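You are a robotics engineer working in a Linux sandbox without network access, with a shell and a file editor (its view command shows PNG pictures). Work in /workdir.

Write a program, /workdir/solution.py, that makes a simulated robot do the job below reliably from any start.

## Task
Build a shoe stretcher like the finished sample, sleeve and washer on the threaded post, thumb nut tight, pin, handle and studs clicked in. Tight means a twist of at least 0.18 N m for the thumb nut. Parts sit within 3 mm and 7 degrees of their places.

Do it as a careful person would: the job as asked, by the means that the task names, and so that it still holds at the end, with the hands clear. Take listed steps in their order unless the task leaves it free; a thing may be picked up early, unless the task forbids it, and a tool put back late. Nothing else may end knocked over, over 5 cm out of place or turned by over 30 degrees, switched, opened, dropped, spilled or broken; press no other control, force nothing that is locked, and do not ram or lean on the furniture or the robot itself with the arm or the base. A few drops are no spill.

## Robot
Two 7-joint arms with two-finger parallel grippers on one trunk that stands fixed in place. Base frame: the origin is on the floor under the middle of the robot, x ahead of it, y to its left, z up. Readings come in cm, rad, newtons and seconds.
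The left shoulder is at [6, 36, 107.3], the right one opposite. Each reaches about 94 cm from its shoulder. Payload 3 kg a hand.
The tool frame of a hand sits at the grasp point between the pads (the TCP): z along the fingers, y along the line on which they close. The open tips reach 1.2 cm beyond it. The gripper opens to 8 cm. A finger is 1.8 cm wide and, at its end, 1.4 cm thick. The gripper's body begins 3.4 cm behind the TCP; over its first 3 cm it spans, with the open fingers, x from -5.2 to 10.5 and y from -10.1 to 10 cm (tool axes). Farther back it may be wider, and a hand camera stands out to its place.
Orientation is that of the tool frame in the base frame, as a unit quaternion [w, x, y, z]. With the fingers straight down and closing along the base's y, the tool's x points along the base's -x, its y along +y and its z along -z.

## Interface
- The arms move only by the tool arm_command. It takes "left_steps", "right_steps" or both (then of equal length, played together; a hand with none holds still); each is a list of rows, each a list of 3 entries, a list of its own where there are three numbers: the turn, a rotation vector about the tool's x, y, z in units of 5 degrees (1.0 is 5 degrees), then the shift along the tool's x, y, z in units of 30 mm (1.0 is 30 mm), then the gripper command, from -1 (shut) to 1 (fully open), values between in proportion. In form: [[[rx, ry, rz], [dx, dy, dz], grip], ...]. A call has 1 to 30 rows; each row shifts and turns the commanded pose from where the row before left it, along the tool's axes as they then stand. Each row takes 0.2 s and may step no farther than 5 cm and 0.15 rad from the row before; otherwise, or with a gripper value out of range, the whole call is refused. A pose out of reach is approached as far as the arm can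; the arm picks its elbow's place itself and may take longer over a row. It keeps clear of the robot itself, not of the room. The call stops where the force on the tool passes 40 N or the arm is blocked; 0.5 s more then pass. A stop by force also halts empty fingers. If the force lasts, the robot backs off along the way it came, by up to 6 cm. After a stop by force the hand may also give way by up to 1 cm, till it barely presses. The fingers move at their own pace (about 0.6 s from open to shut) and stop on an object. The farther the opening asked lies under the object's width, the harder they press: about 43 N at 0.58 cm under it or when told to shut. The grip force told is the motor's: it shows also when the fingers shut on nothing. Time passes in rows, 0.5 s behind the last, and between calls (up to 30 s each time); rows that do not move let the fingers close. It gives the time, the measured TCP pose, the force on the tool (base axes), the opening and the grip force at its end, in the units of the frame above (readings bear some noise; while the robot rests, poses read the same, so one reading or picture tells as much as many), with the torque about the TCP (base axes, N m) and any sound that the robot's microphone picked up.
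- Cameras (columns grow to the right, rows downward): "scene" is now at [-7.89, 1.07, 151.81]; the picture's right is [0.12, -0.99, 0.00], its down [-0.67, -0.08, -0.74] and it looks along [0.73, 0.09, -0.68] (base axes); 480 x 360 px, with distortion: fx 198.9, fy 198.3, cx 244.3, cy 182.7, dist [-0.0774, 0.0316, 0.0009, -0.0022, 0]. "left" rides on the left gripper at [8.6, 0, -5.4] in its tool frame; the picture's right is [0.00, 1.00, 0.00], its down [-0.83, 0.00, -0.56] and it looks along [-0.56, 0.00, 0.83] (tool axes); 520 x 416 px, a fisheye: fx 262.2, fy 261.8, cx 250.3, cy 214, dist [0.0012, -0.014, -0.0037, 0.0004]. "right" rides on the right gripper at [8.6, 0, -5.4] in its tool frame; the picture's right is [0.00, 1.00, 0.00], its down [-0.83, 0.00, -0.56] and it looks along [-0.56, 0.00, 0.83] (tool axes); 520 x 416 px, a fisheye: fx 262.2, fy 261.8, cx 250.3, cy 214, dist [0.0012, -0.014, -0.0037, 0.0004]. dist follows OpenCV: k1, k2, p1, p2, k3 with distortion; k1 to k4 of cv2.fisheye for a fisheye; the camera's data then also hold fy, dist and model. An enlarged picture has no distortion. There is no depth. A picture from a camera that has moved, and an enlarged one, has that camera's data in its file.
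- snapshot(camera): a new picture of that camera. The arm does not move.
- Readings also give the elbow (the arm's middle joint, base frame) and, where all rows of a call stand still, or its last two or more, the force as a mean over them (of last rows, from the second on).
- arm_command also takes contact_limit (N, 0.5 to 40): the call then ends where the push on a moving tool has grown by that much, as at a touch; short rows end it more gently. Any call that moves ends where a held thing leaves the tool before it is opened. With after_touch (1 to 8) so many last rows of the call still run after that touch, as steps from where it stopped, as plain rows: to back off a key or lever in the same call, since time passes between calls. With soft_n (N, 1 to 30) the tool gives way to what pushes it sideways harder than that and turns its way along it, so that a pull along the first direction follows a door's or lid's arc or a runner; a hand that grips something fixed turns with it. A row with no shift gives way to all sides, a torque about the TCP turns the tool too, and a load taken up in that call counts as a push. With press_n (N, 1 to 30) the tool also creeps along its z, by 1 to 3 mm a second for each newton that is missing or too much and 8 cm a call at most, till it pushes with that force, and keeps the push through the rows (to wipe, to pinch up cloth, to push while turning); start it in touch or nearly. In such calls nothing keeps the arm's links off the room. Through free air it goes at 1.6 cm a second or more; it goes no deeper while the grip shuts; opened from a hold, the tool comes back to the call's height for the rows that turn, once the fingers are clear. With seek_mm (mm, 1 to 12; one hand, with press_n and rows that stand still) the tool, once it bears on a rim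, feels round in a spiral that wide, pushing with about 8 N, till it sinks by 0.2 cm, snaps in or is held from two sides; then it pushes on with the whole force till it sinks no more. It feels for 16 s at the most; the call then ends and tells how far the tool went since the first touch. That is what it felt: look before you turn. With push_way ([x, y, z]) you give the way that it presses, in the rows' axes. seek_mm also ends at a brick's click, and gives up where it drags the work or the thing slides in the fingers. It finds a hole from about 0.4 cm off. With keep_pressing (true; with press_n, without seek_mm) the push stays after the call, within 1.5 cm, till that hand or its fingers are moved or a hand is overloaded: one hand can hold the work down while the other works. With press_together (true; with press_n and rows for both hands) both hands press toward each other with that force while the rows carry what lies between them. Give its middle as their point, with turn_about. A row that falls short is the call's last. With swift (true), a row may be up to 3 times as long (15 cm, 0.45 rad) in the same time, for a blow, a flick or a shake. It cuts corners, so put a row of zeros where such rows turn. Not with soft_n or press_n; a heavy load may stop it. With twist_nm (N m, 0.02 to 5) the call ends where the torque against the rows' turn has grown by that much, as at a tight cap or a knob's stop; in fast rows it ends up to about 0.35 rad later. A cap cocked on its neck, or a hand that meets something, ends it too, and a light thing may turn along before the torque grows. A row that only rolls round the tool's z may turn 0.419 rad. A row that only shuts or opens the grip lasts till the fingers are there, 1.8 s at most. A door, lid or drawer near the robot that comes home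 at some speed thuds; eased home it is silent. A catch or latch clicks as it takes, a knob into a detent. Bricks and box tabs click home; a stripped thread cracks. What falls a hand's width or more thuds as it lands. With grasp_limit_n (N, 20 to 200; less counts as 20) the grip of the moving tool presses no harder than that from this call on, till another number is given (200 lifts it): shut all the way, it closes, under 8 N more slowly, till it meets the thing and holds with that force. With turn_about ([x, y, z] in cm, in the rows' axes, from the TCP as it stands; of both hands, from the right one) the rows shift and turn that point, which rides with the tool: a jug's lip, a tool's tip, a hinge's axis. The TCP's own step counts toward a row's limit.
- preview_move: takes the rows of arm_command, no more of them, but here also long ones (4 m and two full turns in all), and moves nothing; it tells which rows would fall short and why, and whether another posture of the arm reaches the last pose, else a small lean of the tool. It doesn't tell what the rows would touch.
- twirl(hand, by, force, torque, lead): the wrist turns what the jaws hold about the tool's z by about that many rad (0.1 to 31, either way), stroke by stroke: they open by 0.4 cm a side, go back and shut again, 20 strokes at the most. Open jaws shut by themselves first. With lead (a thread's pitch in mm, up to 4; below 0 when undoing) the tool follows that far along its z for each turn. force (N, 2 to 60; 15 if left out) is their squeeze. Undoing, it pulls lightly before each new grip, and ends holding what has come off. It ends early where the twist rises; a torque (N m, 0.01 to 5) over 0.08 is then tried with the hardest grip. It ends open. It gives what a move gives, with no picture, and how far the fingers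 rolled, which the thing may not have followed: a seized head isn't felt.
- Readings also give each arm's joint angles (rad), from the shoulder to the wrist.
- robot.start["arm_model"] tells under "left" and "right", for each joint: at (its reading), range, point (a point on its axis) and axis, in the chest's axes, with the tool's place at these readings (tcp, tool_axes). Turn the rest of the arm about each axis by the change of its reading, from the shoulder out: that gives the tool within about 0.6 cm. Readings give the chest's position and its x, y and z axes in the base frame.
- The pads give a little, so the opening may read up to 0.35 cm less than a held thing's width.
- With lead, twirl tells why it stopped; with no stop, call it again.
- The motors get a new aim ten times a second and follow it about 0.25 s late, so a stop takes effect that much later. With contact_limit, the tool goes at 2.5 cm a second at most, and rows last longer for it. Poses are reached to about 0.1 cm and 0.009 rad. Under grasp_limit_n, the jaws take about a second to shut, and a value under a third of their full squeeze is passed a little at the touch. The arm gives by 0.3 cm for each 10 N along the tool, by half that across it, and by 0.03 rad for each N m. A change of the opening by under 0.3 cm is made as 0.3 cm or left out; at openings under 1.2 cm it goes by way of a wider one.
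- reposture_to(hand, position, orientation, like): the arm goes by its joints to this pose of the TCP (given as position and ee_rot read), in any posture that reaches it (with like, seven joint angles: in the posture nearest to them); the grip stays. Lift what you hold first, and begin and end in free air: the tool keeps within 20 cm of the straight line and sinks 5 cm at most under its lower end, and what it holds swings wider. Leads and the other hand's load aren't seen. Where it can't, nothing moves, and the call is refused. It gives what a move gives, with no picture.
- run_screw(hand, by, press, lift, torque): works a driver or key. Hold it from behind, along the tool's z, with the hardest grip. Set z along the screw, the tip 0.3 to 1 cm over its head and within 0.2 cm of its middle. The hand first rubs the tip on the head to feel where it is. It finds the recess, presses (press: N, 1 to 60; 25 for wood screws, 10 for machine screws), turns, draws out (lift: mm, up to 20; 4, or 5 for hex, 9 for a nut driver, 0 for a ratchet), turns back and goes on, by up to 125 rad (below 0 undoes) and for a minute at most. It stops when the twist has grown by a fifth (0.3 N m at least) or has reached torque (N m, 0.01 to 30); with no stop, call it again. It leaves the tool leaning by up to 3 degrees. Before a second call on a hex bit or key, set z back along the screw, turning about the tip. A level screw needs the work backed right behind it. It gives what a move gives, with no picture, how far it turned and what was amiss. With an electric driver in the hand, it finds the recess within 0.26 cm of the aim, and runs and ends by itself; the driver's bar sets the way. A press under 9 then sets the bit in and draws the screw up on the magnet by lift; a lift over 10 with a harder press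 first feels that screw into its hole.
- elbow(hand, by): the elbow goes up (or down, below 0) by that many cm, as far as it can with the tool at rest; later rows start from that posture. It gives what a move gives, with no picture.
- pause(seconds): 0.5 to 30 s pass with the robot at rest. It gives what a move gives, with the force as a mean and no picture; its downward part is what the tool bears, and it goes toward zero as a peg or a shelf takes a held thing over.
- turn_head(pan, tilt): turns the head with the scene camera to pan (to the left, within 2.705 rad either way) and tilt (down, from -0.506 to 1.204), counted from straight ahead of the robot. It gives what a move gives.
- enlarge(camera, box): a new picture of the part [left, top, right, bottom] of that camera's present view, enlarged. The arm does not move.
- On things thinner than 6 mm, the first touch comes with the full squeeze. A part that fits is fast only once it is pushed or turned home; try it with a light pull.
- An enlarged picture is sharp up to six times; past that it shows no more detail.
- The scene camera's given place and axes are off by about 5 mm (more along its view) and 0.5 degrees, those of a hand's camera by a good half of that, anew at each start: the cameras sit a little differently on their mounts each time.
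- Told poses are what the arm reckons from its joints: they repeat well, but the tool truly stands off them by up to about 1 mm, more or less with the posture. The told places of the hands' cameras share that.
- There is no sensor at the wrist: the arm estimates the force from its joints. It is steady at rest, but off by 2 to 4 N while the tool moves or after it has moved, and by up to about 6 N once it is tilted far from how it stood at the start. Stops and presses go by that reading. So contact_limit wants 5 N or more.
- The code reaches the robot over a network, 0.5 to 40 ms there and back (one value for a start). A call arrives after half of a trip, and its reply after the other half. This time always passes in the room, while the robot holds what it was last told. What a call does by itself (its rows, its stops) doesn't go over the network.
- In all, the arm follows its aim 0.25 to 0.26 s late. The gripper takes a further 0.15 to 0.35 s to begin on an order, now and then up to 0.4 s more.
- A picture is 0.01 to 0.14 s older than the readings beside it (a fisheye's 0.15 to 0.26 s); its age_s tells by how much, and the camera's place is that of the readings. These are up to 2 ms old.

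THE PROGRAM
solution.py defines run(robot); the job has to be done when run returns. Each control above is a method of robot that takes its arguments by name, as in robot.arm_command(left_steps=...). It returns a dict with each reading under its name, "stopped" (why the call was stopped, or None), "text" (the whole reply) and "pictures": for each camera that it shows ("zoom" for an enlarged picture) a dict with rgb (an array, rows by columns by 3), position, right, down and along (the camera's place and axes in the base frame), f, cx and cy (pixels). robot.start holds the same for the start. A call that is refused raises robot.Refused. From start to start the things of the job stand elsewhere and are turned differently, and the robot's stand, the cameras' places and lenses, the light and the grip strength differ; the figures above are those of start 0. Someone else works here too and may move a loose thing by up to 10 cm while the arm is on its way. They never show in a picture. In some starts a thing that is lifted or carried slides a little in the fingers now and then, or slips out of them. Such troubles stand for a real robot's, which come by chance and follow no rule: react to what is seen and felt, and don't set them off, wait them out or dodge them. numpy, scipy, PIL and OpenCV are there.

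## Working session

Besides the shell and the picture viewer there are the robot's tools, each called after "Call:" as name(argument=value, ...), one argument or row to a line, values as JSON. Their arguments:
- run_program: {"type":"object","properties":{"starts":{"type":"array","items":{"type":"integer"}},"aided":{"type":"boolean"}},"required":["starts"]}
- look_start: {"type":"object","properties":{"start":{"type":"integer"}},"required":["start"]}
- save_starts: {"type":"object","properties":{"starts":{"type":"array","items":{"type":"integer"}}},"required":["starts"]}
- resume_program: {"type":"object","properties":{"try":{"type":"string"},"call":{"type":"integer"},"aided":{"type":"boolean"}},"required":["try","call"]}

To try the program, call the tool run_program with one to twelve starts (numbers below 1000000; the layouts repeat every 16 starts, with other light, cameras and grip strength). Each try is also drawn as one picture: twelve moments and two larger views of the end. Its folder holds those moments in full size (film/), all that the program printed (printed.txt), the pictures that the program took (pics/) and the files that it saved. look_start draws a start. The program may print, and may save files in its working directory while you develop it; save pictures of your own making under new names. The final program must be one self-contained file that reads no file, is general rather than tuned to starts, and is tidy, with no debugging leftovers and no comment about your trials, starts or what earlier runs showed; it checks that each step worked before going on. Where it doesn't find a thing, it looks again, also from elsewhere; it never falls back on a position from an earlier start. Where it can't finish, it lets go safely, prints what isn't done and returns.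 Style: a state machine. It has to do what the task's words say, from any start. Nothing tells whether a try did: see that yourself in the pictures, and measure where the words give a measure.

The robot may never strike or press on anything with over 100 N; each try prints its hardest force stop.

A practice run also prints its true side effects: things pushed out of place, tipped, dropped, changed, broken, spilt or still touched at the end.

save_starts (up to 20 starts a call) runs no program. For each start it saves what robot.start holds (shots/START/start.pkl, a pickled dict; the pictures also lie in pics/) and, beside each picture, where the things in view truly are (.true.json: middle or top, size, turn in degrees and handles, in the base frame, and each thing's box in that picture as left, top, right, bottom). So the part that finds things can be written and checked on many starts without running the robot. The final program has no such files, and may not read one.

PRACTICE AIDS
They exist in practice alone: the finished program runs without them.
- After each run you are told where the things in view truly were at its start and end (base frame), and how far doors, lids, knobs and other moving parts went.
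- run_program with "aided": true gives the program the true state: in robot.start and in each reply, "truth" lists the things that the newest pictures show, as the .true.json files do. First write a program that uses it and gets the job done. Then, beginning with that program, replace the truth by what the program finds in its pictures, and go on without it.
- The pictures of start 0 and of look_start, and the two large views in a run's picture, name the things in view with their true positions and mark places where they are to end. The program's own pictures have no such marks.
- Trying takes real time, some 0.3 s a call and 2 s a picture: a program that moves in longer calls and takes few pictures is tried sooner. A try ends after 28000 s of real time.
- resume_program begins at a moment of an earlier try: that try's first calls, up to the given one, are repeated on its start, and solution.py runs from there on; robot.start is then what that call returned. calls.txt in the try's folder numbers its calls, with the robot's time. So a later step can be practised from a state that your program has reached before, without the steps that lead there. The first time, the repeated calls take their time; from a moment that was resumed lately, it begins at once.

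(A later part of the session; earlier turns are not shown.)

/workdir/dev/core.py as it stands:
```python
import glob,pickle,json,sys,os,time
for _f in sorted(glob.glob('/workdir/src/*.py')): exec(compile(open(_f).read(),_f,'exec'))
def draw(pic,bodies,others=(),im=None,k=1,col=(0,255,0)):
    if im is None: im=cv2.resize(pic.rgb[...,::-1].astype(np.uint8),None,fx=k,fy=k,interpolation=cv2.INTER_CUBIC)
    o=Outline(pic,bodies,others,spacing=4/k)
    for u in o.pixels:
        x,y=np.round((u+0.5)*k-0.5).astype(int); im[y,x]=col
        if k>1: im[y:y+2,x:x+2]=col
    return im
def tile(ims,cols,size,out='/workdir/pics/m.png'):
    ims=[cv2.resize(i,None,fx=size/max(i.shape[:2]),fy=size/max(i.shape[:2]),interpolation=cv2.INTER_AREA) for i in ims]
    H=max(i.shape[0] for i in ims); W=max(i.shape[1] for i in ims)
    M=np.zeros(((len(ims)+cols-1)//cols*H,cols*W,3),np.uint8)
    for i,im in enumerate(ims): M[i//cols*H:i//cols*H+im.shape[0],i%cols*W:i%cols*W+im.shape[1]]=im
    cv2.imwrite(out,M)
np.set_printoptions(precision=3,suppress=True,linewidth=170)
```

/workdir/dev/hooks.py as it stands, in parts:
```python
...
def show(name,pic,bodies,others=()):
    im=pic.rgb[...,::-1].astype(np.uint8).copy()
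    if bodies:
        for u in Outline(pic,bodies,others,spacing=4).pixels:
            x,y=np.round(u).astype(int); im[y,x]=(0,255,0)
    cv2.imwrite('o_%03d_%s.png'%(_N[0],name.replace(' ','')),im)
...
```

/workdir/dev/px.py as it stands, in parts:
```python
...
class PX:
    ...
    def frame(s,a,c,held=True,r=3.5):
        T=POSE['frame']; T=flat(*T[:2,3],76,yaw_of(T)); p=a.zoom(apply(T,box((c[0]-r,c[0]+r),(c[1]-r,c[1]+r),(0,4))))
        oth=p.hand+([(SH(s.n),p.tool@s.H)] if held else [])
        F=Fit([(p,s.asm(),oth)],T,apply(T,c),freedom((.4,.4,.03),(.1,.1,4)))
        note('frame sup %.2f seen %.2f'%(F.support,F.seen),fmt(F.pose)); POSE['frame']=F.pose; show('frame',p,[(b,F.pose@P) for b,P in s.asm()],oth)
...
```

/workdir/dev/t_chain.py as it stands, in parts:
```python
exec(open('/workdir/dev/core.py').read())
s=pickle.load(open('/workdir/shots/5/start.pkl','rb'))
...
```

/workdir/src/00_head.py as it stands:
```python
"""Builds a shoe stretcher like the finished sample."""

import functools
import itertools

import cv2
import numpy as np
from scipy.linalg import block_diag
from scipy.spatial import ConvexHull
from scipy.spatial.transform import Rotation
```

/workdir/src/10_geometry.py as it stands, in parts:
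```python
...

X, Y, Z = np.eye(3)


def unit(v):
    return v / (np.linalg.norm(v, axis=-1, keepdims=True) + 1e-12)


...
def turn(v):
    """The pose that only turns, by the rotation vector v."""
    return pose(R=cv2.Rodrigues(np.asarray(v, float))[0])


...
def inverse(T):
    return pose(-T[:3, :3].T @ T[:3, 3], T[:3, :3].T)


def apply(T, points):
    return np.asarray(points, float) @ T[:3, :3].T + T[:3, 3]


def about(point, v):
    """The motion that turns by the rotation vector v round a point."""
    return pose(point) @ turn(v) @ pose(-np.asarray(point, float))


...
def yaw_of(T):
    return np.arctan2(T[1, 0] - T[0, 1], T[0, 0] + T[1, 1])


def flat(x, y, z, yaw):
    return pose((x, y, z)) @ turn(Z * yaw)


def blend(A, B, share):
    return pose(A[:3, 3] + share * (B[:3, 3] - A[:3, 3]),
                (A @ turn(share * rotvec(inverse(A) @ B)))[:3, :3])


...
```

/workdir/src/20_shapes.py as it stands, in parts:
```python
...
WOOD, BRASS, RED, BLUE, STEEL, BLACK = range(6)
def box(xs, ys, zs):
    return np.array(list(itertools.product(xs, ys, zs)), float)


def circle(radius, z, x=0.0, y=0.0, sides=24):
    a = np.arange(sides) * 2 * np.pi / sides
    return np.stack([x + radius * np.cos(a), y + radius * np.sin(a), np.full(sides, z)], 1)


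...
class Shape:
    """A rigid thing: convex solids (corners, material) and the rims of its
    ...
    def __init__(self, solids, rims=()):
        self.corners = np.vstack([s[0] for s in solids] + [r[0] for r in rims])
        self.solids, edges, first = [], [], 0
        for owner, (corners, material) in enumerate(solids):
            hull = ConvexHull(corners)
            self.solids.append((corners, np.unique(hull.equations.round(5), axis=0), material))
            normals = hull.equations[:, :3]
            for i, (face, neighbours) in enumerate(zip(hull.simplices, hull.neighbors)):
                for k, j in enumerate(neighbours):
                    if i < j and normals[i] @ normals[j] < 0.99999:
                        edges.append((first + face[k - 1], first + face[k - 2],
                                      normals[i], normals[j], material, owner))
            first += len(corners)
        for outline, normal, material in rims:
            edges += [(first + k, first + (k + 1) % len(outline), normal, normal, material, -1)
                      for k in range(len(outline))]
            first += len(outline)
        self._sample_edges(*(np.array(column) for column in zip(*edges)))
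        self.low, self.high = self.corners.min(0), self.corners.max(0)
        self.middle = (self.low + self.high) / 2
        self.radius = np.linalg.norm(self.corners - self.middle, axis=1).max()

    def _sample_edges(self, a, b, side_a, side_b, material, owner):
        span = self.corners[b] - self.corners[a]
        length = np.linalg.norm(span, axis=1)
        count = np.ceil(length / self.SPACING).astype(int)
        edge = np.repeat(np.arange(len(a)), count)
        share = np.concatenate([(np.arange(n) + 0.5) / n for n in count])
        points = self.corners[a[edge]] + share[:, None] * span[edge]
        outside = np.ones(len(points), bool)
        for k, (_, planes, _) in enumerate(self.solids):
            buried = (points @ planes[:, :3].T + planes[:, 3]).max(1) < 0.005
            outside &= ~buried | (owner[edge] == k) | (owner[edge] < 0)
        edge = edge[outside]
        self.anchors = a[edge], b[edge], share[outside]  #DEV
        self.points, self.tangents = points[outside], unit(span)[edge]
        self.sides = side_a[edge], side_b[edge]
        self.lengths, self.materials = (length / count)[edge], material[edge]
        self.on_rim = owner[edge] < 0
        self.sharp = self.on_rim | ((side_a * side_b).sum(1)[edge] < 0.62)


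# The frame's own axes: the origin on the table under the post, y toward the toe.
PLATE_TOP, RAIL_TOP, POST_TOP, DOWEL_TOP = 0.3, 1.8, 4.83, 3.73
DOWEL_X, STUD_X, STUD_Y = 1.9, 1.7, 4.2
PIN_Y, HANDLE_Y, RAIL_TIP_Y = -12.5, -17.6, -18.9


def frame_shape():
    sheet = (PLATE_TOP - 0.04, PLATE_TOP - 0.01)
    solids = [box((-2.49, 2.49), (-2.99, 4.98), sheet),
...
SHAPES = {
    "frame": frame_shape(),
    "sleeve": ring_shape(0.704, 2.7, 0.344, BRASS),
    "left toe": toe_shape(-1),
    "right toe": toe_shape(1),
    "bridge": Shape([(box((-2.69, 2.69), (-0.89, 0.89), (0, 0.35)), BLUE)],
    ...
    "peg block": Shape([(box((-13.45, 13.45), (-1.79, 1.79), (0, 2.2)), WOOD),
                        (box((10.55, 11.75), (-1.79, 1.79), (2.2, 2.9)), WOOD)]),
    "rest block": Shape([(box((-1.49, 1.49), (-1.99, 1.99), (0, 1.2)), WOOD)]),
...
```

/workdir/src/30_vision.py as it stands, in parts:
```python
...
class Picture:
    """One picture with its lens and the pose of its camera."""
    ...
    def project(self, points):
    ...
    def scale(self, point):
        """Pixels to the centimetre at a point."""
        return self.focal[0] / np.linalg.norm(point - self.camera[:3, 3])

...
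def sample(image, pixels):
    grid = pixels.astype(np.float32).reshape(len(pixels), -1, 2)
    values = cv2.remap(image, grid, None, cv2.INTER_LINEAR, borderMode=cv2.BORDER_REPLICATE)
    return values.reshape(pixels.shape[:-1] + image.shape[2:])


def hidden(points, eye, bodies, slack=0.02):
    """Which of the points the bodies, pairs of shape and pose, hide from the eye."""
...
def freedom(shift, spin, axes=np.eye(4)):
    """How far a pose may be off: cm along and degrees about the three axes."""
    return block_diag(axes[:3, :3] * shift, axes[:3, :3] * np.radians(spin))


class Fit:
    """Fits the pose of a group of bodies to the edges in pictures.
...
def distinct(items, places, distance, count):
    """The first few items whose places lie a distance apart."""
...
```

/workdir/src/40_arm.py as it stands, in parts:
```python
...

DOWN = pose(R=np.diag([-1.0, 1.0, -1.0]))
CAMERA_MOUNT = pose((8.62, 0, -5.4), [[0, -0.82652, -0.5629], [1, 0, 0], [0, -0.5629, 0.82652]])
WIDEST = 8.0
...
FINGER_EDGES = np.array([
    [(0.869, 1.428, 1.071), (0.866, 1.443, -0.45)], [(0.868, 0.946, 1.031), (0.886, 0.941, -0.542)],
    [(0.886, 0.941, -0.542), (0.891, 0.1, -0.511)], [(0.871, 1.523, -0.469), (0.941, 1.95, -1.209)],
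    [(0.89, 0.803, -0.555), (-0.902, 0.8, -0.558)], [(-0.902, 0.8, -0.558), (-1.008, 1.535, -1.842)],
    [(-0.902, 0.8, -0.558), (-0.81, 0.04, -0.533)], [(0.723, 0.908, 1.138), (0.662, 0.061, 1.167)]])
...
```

View /workdir/pics/m.png

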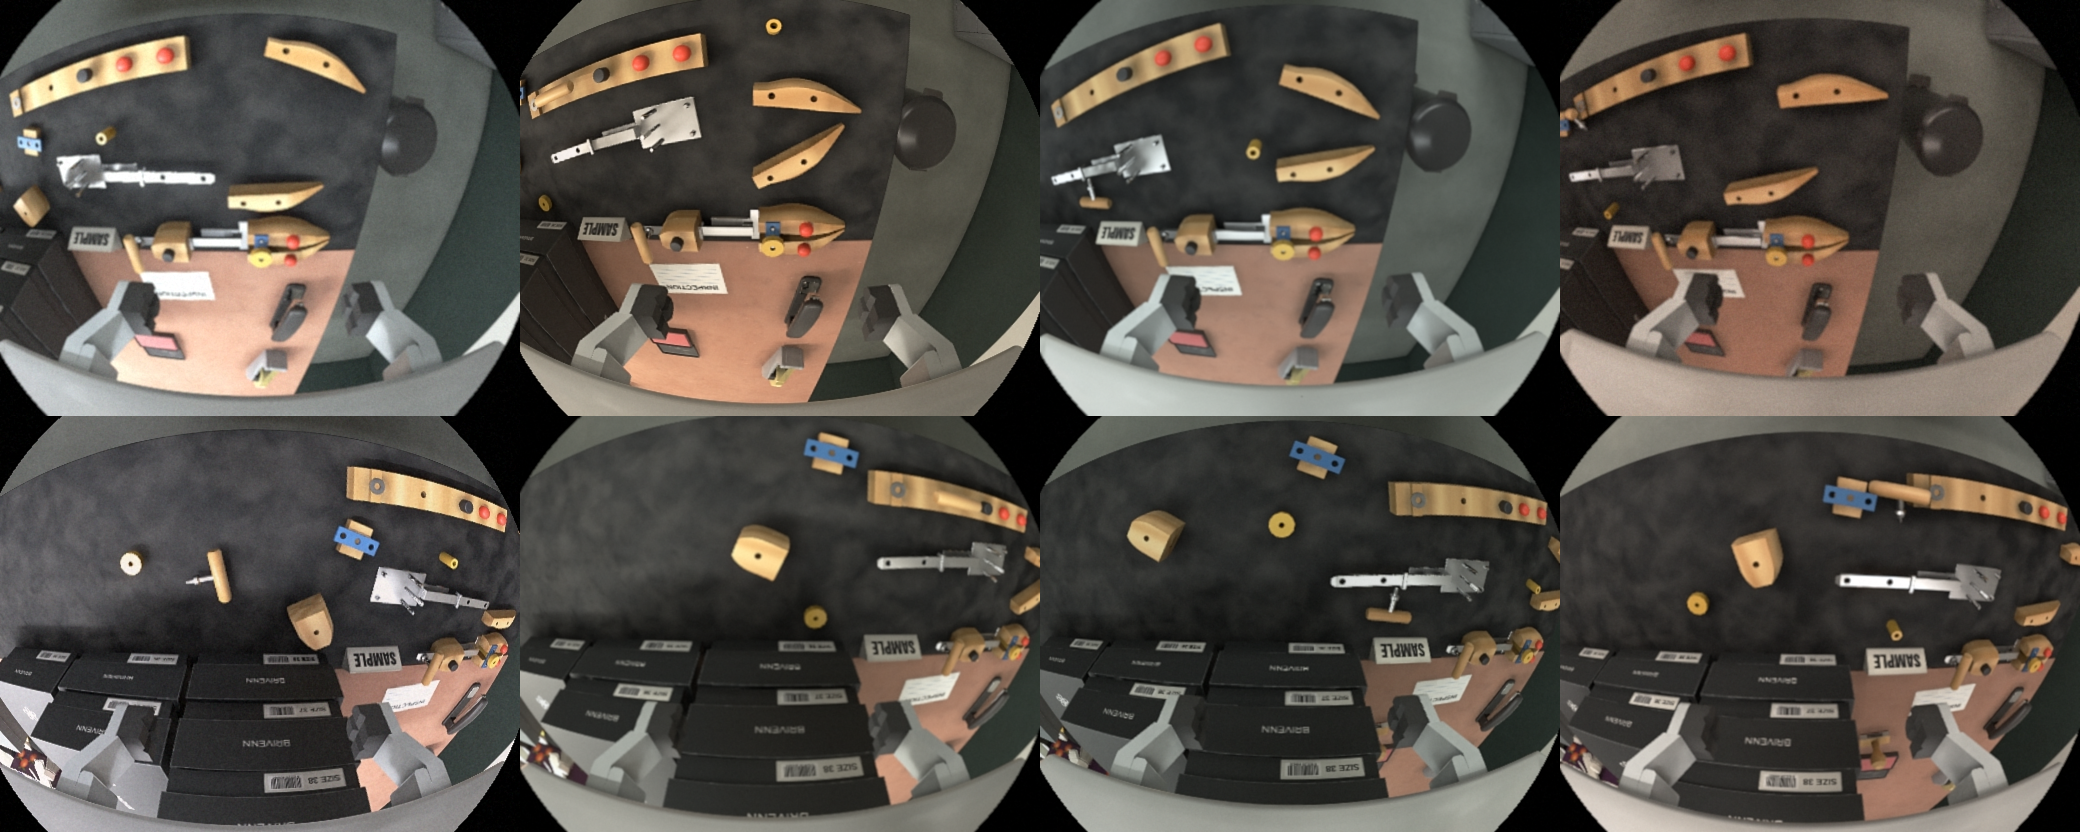

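```bash
cd /workdir && python3 - <<'E'
p='src/20_shapes.py'; s=open(p).read()
s=s.replace("        self.solids, edges, first = [], [], 0\n","        self.solids, self.rims, edges, first = [], rims, [], 0\n")
s=s.replace('''((side_a * side_b).sum(1)[edge] < 0.62)
''','''((side_a * side_b).sum(1)[edge] < 0.62)

    def probe(self, points, margin):
        """The material that lies within the margin of each point, or -1."""
        found = np.full(len(points), -1)
        near = np.flatnonzero(in_box(points, self.low - margin, self.high + margin))
        for corners, planes, material in self.solids if len(near) else ():
            close = near[in_box(points[near], corners.min(0) - margin, corners.max(0) + margin)]
            found[close[(points[close] @ planes[:, :3].T + planes[:, 3]).max(1) < margin]] = material
        return found
''')
s=s.replace('''def circle(''','''def in_box(points, low, high):
    return ((points > low) & (points < high)).all(-1)


def circle(''',1)
s=s.replace('''(2.2, 2.9)), WOOD)]),''','''(2.2, 2.9)), WOOD)],
                       [(circle(0.37, 2.2, x), Z, WOOD) for x in (4.5, -2.0, -6.8, -11.5)]),''')
open(p,'w').write(s)
p='src/00_head.py'; s=open(p).read()
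s=s.replace("import itertools\n","import itertools\nfrom collections import Counter, namedtuple\nfrom dataclasses import dataclass\n"); open(p,'w').write(s)
p='src/10_geometry.py'; s=open(p).read()
s=s.replace("X, Y, Z = np.eye(3)\n","X, Y, Z = np.eye(3)\nSAME = np.eye(4)\nDOWN = np.diag([-1.0, 1.0, -1.0, 1.0])\n")
s=s.replace('''def blend(''','''def raised(T, height):
    return pose(Z * height) @ T


def blend(''')
open(p,'w').write(s)
p='src/40_arm.py'; s=open(p).read().replace("DOWN = pose(R=np.diag([-1.0, 1.0, -1.0]))\n",""); open(p,'w').write(s)
E
cat > src/25_parts.py <<'E'

# ---------------------------------------------------------------- parts

TABLE = 76.0
TILTS = (0, 15, -15, 30, -30, 45)
PAD_MIDDLE, PAD_HALF = 0.33, 0.88

# The tool's pose in a part's axes, the width between the pads, how much the grasp
# is disliked, and whether the fingertips have to feel for what the part lies on.
Grasp = namedtuple("Grasp", "tool width cost shallow")


def grasps(width, xy, floor, yaws, tilts=TILTS, rest=SAME, cost=0.0):
    """Grasps from above on a part at rest, with the fingertips down to the height floor."""
    result = []
    for yaw, tilt in itertools.product(np.radians(yaws), np.radians(tilts)):
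        height = floor + PAD_HALF * (np.cos(tilt) + abs(np.sin(tilt)))
        tool = flat(*xy, height, yaw) @ DOWN @ turn(Y * tilt) @ pose(-Z * PAD_MIDDLE)
        result.append(Grasp(inverse(rest) @ tool, width, cost + 2 * abs(tilt), 0 < floor < 0.1))
    return tuple(result)


@dataclass(eq=False)
class Kind:
    """What is known beforehand about a thing."""

    shape: Shape
    turns: int = 1             # it looks the same so many times in a turn about its z
    rests: tuple = (SAME,)     # how it may lie on the table
    grasps: tuple = ()
    seat: tuple = None         # its place in the frame's axes
    way: tuple = (0, 0, 1)     # from where it comes to its seat
    entry: float = 0.0         # how far from its seat it meets the frame
    loose: float = 0.0         # how far from its seat it may be let go
    fastening: str = None

    @functools.cached_property
    def alike(self):
        return np.array([turn(Z * 2 * np.pi * k / self.turns) for k in range(self.turns)])

    def before_seat(self, distance):
        return pose(self.seat + np.multiply(self.way, distance))


def on_side(height, dip=0.0):
    """A round part on its side, its top toward x, its foot dipped by some degrees."""
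    return pose(Z * height) @ turn(Y * np.radians(90 - dip))


def toe_kind(name, side):
    return Kind(SHAPES[name], seat=(0, 0, PLATE_TOP), entry=DOWEL_TOP - PLATE_TOP, loose=0.25,
                grasps=grasps(2.9, (side * 2.05, 2.9), 1.2, (side * 4 - 90, side * 4 + 90))
                + grasps(2.1, (side * 1.95, -1.7), 1.6, (side * 2 - 90, side * 2 + 90), (0,), cost=1.5)
                + grasps(2.1, (side * 1.95, -1.95), 1.6, (side * 2 - 90, side * 2 + 90), (15, -15),
                         cost=2.5))


def peg_kind(name, width, floor, side, head, **more):
    """A round part that is taken by its head, upright or from its side."""
    return Kind(SHAPES[name], 24, grasps=grasps(width, (0, 0), floor, (0,))
                + grasps(width, (head, 0), 0.12, (0, 180), (0, -20, -30, 30, 45), side, 1.0), **more)


def handle_kind():
    lying = pose(Z * 0.8) @ turn(X * np.radians(87))
    leaning = [pose(Z * 1.3) @ about(Z * 0.8, Y * lean) @ lying for lean in (-0.42, 0.42)]
    holds = (grasps(1.6, (0, 0), -0.7, (0,))
             + grasps(6.4, (0, 0), 0.2, (90, -90), (0, -22, -30, 45), lying)
             + grasps(1.6, (1.9, 0), 0.2, (0, 180), rest=lying)
             + grasps(1.6, (-1.9, 0), 0.2, (0, 180), rest=lying))
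    return Kind(SHAPES["handle"], 2, (lying, *leaning), holds, (0, HANDLE_Y, RAIL_TOP + 3.0),
                entry=1.2, loose=0.3, fastening="click")


def stud_kind(side):
    return peg_kind("stud", 1.8, 0.13, on_side(0.9), 0.8, rests=(on_side(0.9), on_side(0.75, 37)),
                    seat=(side * STUD_X, STUD_Y, 3.1), entry=0.9, loose=0.5, fastening="click")


# The parts in the order in which they go on the frame.
PARTS = {
    "sleeve": peg_kind("sleeve", 1.4, 1.5, on_side(0.7), 2.2, rests=(SAME, on_side(0.7)),
                       seat=(0, 0, PLATE_TOP), entry=POST_TOP - PLATE_TOP, loose=1.6),
    "right toe": toe_kind("right toe", 1),
    "left toe": toe_kind("left toe", -1),
    "bridge": Kind(SHAPES["bridge"], 2, (SAME, pose(Z * 1.2)),
                   grasps(1.8, (0, 0), 0.06, (0,), (0,))
                   + grasps(5.4, (0, 0), -0.35, (90,), TILTS[:5], cost=0.3)
                   + grasps(5.4, (0, 0), 0.06, (90,), (0,), cost=1.0),
                   (0, 0, 3.1), entry=POST_TOP - 3.1, loose=0.3),
    "washer": Kind(SHAPES["washer"], 24, (SAME, pose(Z * 2.2)),
                   grasps(1.8, (0, 0), -0.25, (0,), TILTS[:5])
                   + grasps(1.8, (0, 0), 0.05, (0,), (0,), cost=2.0),
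                   (0, 0, 3.45), entry=POST_TOP - 3.45, loose=0.45),
    "nut": Kind(SHAPES["nut"], 12, (SAME,), grasps(2.7, (0, 0), 0.4, (15,)),
                (0, 0, 3.7), entry=POST_TOP - 3.7, loose=0.75, fastening="thread"),
    "heel": Kind(SHAPES["heel"], 1, (SAME,), grasps(4.6, (0, 0.6), 1.3, (90, -90))
                 + grasps(5.0, (0, 0), 2.0, (0, 180), cost=0.5),
                 (0, PIN_Y, 0), way=(0, -1, 0), entry=PIN_Y + 2.5 - RAIL_TIP_Y),
    "pin": peg_kind("pin", 1.7, 0.15, on_side(0.84, 6), 0.7, rests=(on_side(0.84, 6),),
                    seat=(0, PIN_Y, 4.0), entry=2.8, loose=1.2, fastening="click"),
    "handle": handle_kind(),
    "right stud": stud_kind(1),
    "left stud": stud_kind(-1),
}


def sample_shape():
    pieces = [(SHAPES["frame"], np.zeros(3))] + [(k.shape, k.seat) for k in PARTS.values()]
    return Shape([(corners + seat, material) for shape, seat in pieces
                  for corners, _, material in shape.solids])


KINDS = {
    "sample": Kind(sample_shape()),
    "peg block": Kind(SHAPES["peg block"]),
    "rest block": Kind(SHAPES["rest block"], 2),
    "frame": Kind(SHAPES["frame"], grasps=grasps(1.4, (0, -5.2), 0.7, (90, -90))
                  + grasps(1.4, (0, -7.7), 0.7, (90, -90), cost=1.0)
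                  + grasps(0.6, (0, 0), 2.9, (0, 30, -30, 150, 180, 210), cost=2.0)),
    **PARTS,
}

# Where things are kept while they wait: on what, and at which pose in its axes.
STUD_HOLES = [("peg block", pose((x, 0, 2.2))) for x in (-6.8, -11.5)]
HOMES = {
    "washer": [("peg block", pose((11.2, 0, 2.9)))],
    "pin": [("peg block", pose((-2.0, 0, 2.8)))],
    "handle": [("peg block", pose((4.5, 0, 5.2)))],
    "right stud": STUD_HOLES,
    "left stud": STUD_HOLES,
    "rest block": [("bridge", pose(-Z * 1.2))],
}

# What stands in line with the sample and behind it, in its axes: its sign, the
# stacks of shoe boxes, and the things on the desk.
BACKDROP = Shape([(box((-1.1, 3.1), (-31.6, -22.4), (0, 3.6)), BLACK),
                  (box((-0.6, 30), (-110, -34.5), (0, 27.2)), BLACK),
                  (box((6, 30), (-34.5, 16), (0, 8)), BLACK)])


E
cat > src/32_search.py <<'E'
# ---------------------------------------------------------------- search by colour

CELL, LAYER, LAYERS = 0.25, 0.5, 12


def colour_maps(picture):
    """For each material, how well every pixel of a whole picture suits it."""
    rgb = cv2.GaussianBlur(picture.rgb, (0, 0), 0.7)
    width, height = picture.size
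    palm = np.median(rgb[-10:, width // 3:-width // 3], axis=(0, 1))
    r, g, b = np.moveaxis(np.where(rgb > 250, rgb, rgb * palm.mean() / palm) + 4, 2, 0)
    table = np.percentile(g[20:height // 2, width // 5:-width // 5], 40)

    def over(value, low, high):
        return np.clip((value - low) / (high - low), 0, 1)

    hue = (g - b) / np.maximum(r - b, 1)
    warm = over(1 - b / r, 0.12, 0.24) * over(hue, 0.33, 0.45) * over(r / table, 0.8, 1.2)
    red = over(1 - g / r, 0.35, 0.48) * over(hue, 0.33, 0.2)
    blue = over(1 - r / b, 0.2, 0.32)
    grey = over(np.abs(r - b) / np.maximum(r, b), 0.26, 0.14)
    return np.stack([warm, warm, red, blue, grey * over(g / table, 1.35, 1.9),
                     grey * over(g / table, 2.4, 1.7)], 2).astype(np.float32)


@functools.lru_cache(maxsize=None)
def top_view(kind, rest):
    """Points on the upper side of a resting thing with their materials and weights,
    and points round it with the material that should not show there."""
    corners = apply(kind.rests[rest], kind.shape.corners)
    low, high = corners.min(0), corners.max(0)
    grid = np.stack(np.meshgrid(np.arange(low[0] - 0.9, high[0] + 1, 0.2),
                                np.arange(low[1] - 0.9, high[1] + 1, 0.2),
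                                np.arange(high[2], low[2] - 0.1, -0.1), indexing="ij"), 3)
    solid = kind.shape.probe(apply(inverse(kind.rests[rest]), grid.reshape(-1, 3)), 0.04)
    solid = solid.reshape(grid.shape[:3])
    first = (*np.indices(solid.shape[:2]), (solid >= 0).argmax(2))
    filled = solid[first] >= 0
    points, materials = grid[first][filled], solid[first][filled]
    away = cv2.distanceTransform(np.uint8(~filled), cv2.DIST_L2, 3)
    random = np.random.default_rng(0)
    ring = random.permutation(grid[first][(away > 2.2) & (away < 3.3)])[:40]
    nearest = np.linalg.norm(ring[:, None, :2] - points[:, :2], axis=2).argmin(1)
    ring[:, 2] = points[nearest, 2]
    rarity = np.bincount(materials)[materials] ** -0.5
    chosen = random.choice(len(points), 70, p=rarity / rarity.sum())
    return points[chosen], materials[chosen], ring, materials[nearest]


class Overview:
    """The colours of whole pictures, laid out over the table in layers of height."""

    def __init__(self, pictures):
        eyes = np.array([picture.camera[:2, 3] for picture in pictures])
        self.origin = eyes.min(0) - (22, 40)
        xs, ys = (np.arange(a, b, CELL) for a, b in zip(self.origin, eyes.max(0) + (46, 40)))
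        grid = np.stack(np.meshgrid(xs, ys, [TABLE], indexing="ij"), 3)[:, :, 0]
        self.layers = np.zeros((LAYERS, len(xs), len(ys), BLACK + 1), np.float32)
        total = np.full(self.layers.shape[:3], 1e-9, np.float32)
        for picture in pictures:
            colours, open_view = colour_maps(picture), self.open_view(picture)
            for k in range(LAYERS):
                points = grid + Z * k * LAYER
                pixels = picture.project(points)
                weight = (30 / np.linalg.norm(points - picture.camera[:3, 3], axis=2)) ** 8
                weight *= sample(open_view, pixels) * picture.holds(pixels, 0)
                for half in (slice(0, 3), slice(3, 6)):
                    self.layers[k, ..., half] += weight[..., None] * sample(colours[..., half], pixels)
                total[k] += weight
        self.layers /= total[..., None]

    @staticmethod
    def open_view(picture):
        """The pixels inside the lens's circle that the hand does not cover."""
        mask = np.zeros(picture.rgb.shape[:2], np.float32)
        cv2.circle(mask, picture.centre.astype(int).tolist(), int(picture.focal[0]), 1, -1)
        for shape, T in picture.hand:
            cv2.fillConvexPoly(mask, cv2.convexHull(
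                picture.project(apply(T, shape.points)).astype(np.int32)), 0)
        return mask

    def look_up(self, cells, points, materials):
        """The layers' values at points that are counted from each of the cells."""
        steps = np.round(points / (CELL, CELL, LAYER)).astype(int)
        strides = np.array(self.layers.strides) // self.layers.itemsize
        offsets = steps[:, :2] @ strides[1:3] + np.clip(steps[:, 2], 0, LAYERS - 1) * strides[0]
        return self.layers.take((cells @ strides[1:3])[:, None] + offsets + materials, mode="clip")

    def rate(self, kind, rest, cells, move):
        """How well the colours suit a thing that is moved so from each of the cells."""
        points, materials, ring, ring_materials = top_view(kind, rest)
        ring = apply(move, ring)
        around = np.minimum(self.look_up(cells, ring, ring_materials),
                            self.look_up(cells, ring * (1, 1, 0), ring_materials))
        return self.look_up(cells, apply(move, points), materials).mean(1) - 0.7 * around.mean(1)

    def candidates(self, kind, vacant, count):
        """The likeliest poses of a thing, each with its rating; vacant tells at
        which points it may be."""
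        found = []
        for rest, resting in enumerate(kind.rests):
            points, materials, _, _ = top_view(kind, rest)
            main = np.bincount(materials[materials != BLACK]).argmax()
            own = points[materials == main]
            anchor = own[np.linalg.norm(own - own.mean(0), axis=1).argmin()]
            stride = 1 if kind.shape.radius < 3 else 2
            layer = self.layers[round(anchor[2] / LAYER), ::stride, ::stride, main]
            cells = np.argwhere(layer > 0.4) * stride
            places = np.column_stack([self.origin + cells * CELL, np.full(len(cells), TABLE)])
            free = vacant(places + Z * (anchor[2] - 0.05))
            cells, places = cells[free], places[free]
            period = 2 * np.pi / (kind.turns if resting[2, 2] > 0.99 else 1)
            for yaw in np.arange(0, period, min(0.6 / kind.shape.radius, 0.27)):
                move = turn(Z * yaw) @ pose(-anchor * (1, 1, 0))
                rating = self.rate(kind, rest, cells, move)
                found += [(rating[k], pose(places[k]) @ move @ resting)
                          for k in np.argsort(-rating)[:60] if rating[k] > 0.4]
        found.sort(key=lambda entry: -entry[0])
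        reach = 0.5 * min(kind.shape.radius, 4)
        marks = [np.hstack([apply(T, kind.shape.middle), reach * T[:3, 2],
                            reach * (kind.turns < 3) * T[:3, 0]]) for _, T in found]
        return [found[k] for k in distinct(np.arange(len(found)), np.array(marks), 1.1, count)]


E
cat > src/50_bench.py <<'E'

# ---------------------------------------------------------------- the bench

class Bench:
    """Where things are, as last seen."""

    def __init__(self):
        self.lying = {}    # poses in the base frame
        self.fitted = {}   # poses in the frame's axes
        self.extent = None

    def place_of(self, name):
        if name in self.fitted:
            return self.lying["frame"] @ self.fitted[name]
        return self.lying[name]

    def group(self, name):
        """A thing with all that goes along with it, in its own axes."""
        along = self.fitted.items() if name == "frame" else ()
        return [(KINDS[name].shape, SAME)] + [(KINDS[part].shape, T) for part, T in along]

    def bodies(self, *but):
        """Shapes and poses of everything but the named things."""
        names = [name for name in self.lying if name not in but]
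        if "frame" in names:
            names += [name for name in self.fitted if name not in but]
        backdrop = [(BACKDROP, self.lying["sample"])] if "sample" in names else []
        return [(KINDS[name].shape, self.place_of(name)) for name in names] + backdrop

    def vacant(self, points):
        """Which points lie in front of the sample's line and in no known thing."""
        free = ~touches(points, self.bodies(), 0.1)
        if "sample" in self.lying:
            free &= apply(inverse(self.lying["sample"]), points)[:, 0] < -0.8
        return free


def touches(points, bodies, margin):
    """Which of the points lie within the margin of one of the bodies."""
    result = np.zeros(len(points), bool)
    for shape, T in bodies:
        result |= shape.probe(apply(inverse(T), points), margin) >= 0
    return result


class Search:
    """Looks for things on the table from where the hands' cameras are now."""

    ORDER = ("sample", "peg block", "frame", "right toe", "left toe", "heel", "bridge",
             "rest block", "right stud", "left stud", "handle", "nut", "sleeve", "pin", "washer")

    def __init__(self, bench, arms):
        self.bench, self.arms = bench, arms
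        self.wholes = [arm.snapshot() for arm in arms]
        self.zooms = []

    @functools.cached_property
    def overview(self):
        return Overview(self.wholes)

    def pictures_of(self, points):
        """Enlarged pictures of the points from the cameras that see them well."""
        others, worth = self.bench.bodies(), []
        for whole in self.wholes:
            shown = whole.holds(whole.project(points))
            shown &= ~hidden(points, whole.camera[:3, 3], whole.hand + others)
            worth.append(shown.mean() * whole.scale(points.mean(0)))
        for arm, whole, value in zip(self.arms, self.wholes, worth):
            if value > max(0.85 * max(worth), 0.5):
                inside = points[whole.holds(whole.project(points))]
                size = max(np.ptp(points, axis=0).max(), 4)
                taken = [zoom for owner, zoom in self.zooms
                         if owner is arm and zoom.holds(zoom.project(inside)).mean() > 0.97
                         and zoom.scale(points[0]) * size > 90]
                if not taken:
                    taken = [arm.zoom(inside, margin=14)]
                    self.zooms.append((arm, taken[0]))
                yield taken[0]

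    def examine(self, name, guess):
        """Fits a thing near a guess; its merit tells how surely it is there."""
        shape, group = KINDS[name].shape, self.bench.group(name)
        points = np.vstack([apply(guess @ T, part.points[::7]) for part, T in group])
        sights = [(picture, group, picture.hand + self.bench.bodies())
                  for picture in self.pictures_of(points)]
        spin = min(30 / shape.radius, 10)
        leeway = (freedom((0.4, 0.4, 0.08), (0.3, 0.3, spin)) if guess[2, 2] > 0.99
                  else freedom((0.4, 0.4, 0.15), (5, 5, spin)))
        fit = Fit(sights, guess, apply(guess, shape.middle), leeway)
        sunk = touches(apply(fit.pose, shape.points[::3]), self.bench.bodies(), -0.3).mean()
        fit.merit = fit.support * min(1.0, 0.5 + 1.5 * fit.seen)
        fit.clashes = sunk > 0.05
        return fit

    def find(self, name, last=None):
        """Puts a thing on the bench if it can be seen: where it last was, where it
        is kept, or wherever its colours show."""
        known = self.bench.lying
        guesses = [] if last is None else [last]
        for holder, T in HOMES.get(name, ()):
            if holder in known:
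                home, shape = known[holder] @ T, KINDS[name].shape
                top = apply(home, [Z * (shape.high[2] - 0.2)])
                if home[2, 3] > TABLE - 0.5 and not touches(top, self.bench.bodies(holder), 0).any():
                    guesses.append(home)
        best, bar = None, 0.6
        for guess in guesses:
            fit = self.examine(name, guess)
            note("  home", name, "%.2f seen %.2f" % (fit.merit, fit.seen), fit.pose[:3, 3])  #DEV
            if fit.merit > bar:
                known[name] = fit.pose
                return True
        for rating, guess in self.overview.candidates(KINDS[name], self.bench.vacant, 6):
            if 0.7 + 0.3 * rating > bar:
                fit = self.examine(name, guess)
                note("  try", name, "%.2f %.2f" % (rating, fit.merit), fit.clashes, fit.pose[:3, 3], round(np.degrees(yaw_of(fit.pose))))  #DEV
                if 0.7 * fit.merit + 0.3 * rating > bar and fit.merit > 0.5 and not fit.clashes:
                    best, bar = fit.pose, 0.7 * fit.merit + 0.3 * rating
        if best is not None:
            known[name] = best
        return best is not None

E
cat > dev/t_search.py <<'E'
exec(open('/workdir/dev/core.py').read())
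V='-v' in sys.argv
def note(*a):
    if V: print(*a)
np.set_printoptions(precision=1)
class FakeArm(Arm):
    def __init__(s,side,v):
        s.side=side; s.v={k:dict(p,rgb=p['rgb'] if p['rgb'].ndim==3 else cv2.imdecode(p['rgb'],1)) for k,p in v.items() if side in k}; s.mount=CAMERA_MOUNT; s.n=0; s.held=[]
        sights=[]
        for k,p in s.v.items():
            if k[0]=='f':
                P=Picture(p); P.camera=CAMERA_MOUNT; lines=np.vstack([(FINGER_EDGES+Y*p['gap']/2)*(1,q,1) for q in(-1,1)])
                sights.append((P,[(Shape([],[(l,unit(X-Z),BLACK) for l in lines]),SAME)],[]))
        F=Fit(sights,SAME,CAMERA_MOUNT[:3,3],freedom(.25,.2)); s.mount=inverse(F.pose)@CAMERA_MOUNT
        t=np.array(s.v['s_'+side]['tcp']); s.T=t if t.shape==(4,4) else pose(t[:3])@DOWN
    pose=property(lambda s:s.T); gap=8.0
    def snapshot(s): return s.picture(s.v['s_'+s.side])
    def zoom(s,points,margin=8):
        s.n+=1; Zs=[s.picture(p) for k,p in s.v.items() if k[0]=='z']
        z=max(Zs,key=lambda z:z.holds(z.project(points)).mean())
        return z if z.holds(z.project(points)).mean()>.6 else s.snapshot()
ims=[]
for st in [int(a) for a in sys.argv[1:] if a[0]!='-']:
    v=pickle.load(open('/workdir/runs/008_start%d/views.pkl'%st,'rb')); arms=[FakeArm(k,v) for k in('left','right')]
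    t=time.time(); B=Bench(); S=Search(B,arms); miss=[n for n in S.ORDER if not S.find(n)]
    print(st,'missing',miss,'%.0fs'%(time.time()-t))
    for w in S.wholes:
        im=None
        for n,T in B.lying.items(): im=draw(w,[(KINDS[n].shape,T)],B.bodies(n)[:-1],im,2)
        ims.append(im[:600])
tile(ims,2,1000)
E
time python3 dev/t_search.py 9 -v | cut -c1-100 | awk '{c[$2 $3]++; k=$2; if($3=="toe"||$3=="stud")k=$2 $3; if(n[k]++<3)print}'
```

```text
Traceback (most recent call last):
  File "/workdir/dev/t_search.py", line 24, in <module>
    v=pickle.load(open('/workdir/runs/008_start%d/views.pkl'%st,'rb')); arms=[FakeArm(k,v) for k in('left','right')]
                                                                              ~~~~~~~^^^^^
  File "/workdir/dev/t_search.py", line 15, in __init__
    t=np.array(s.v['s_'+side]['tcp']); s.T=t if t.shape==(4,4) else pose(t[:3])@DOWN
ValueError: setting an array element with a sequence. The requested array has an inhomogeneous shape after 2 dimensions. The detected shape was (2, 3) + inhomogeneous part.

real	0m1.293s
user	0m1.719s
sys	0m0.153s
```

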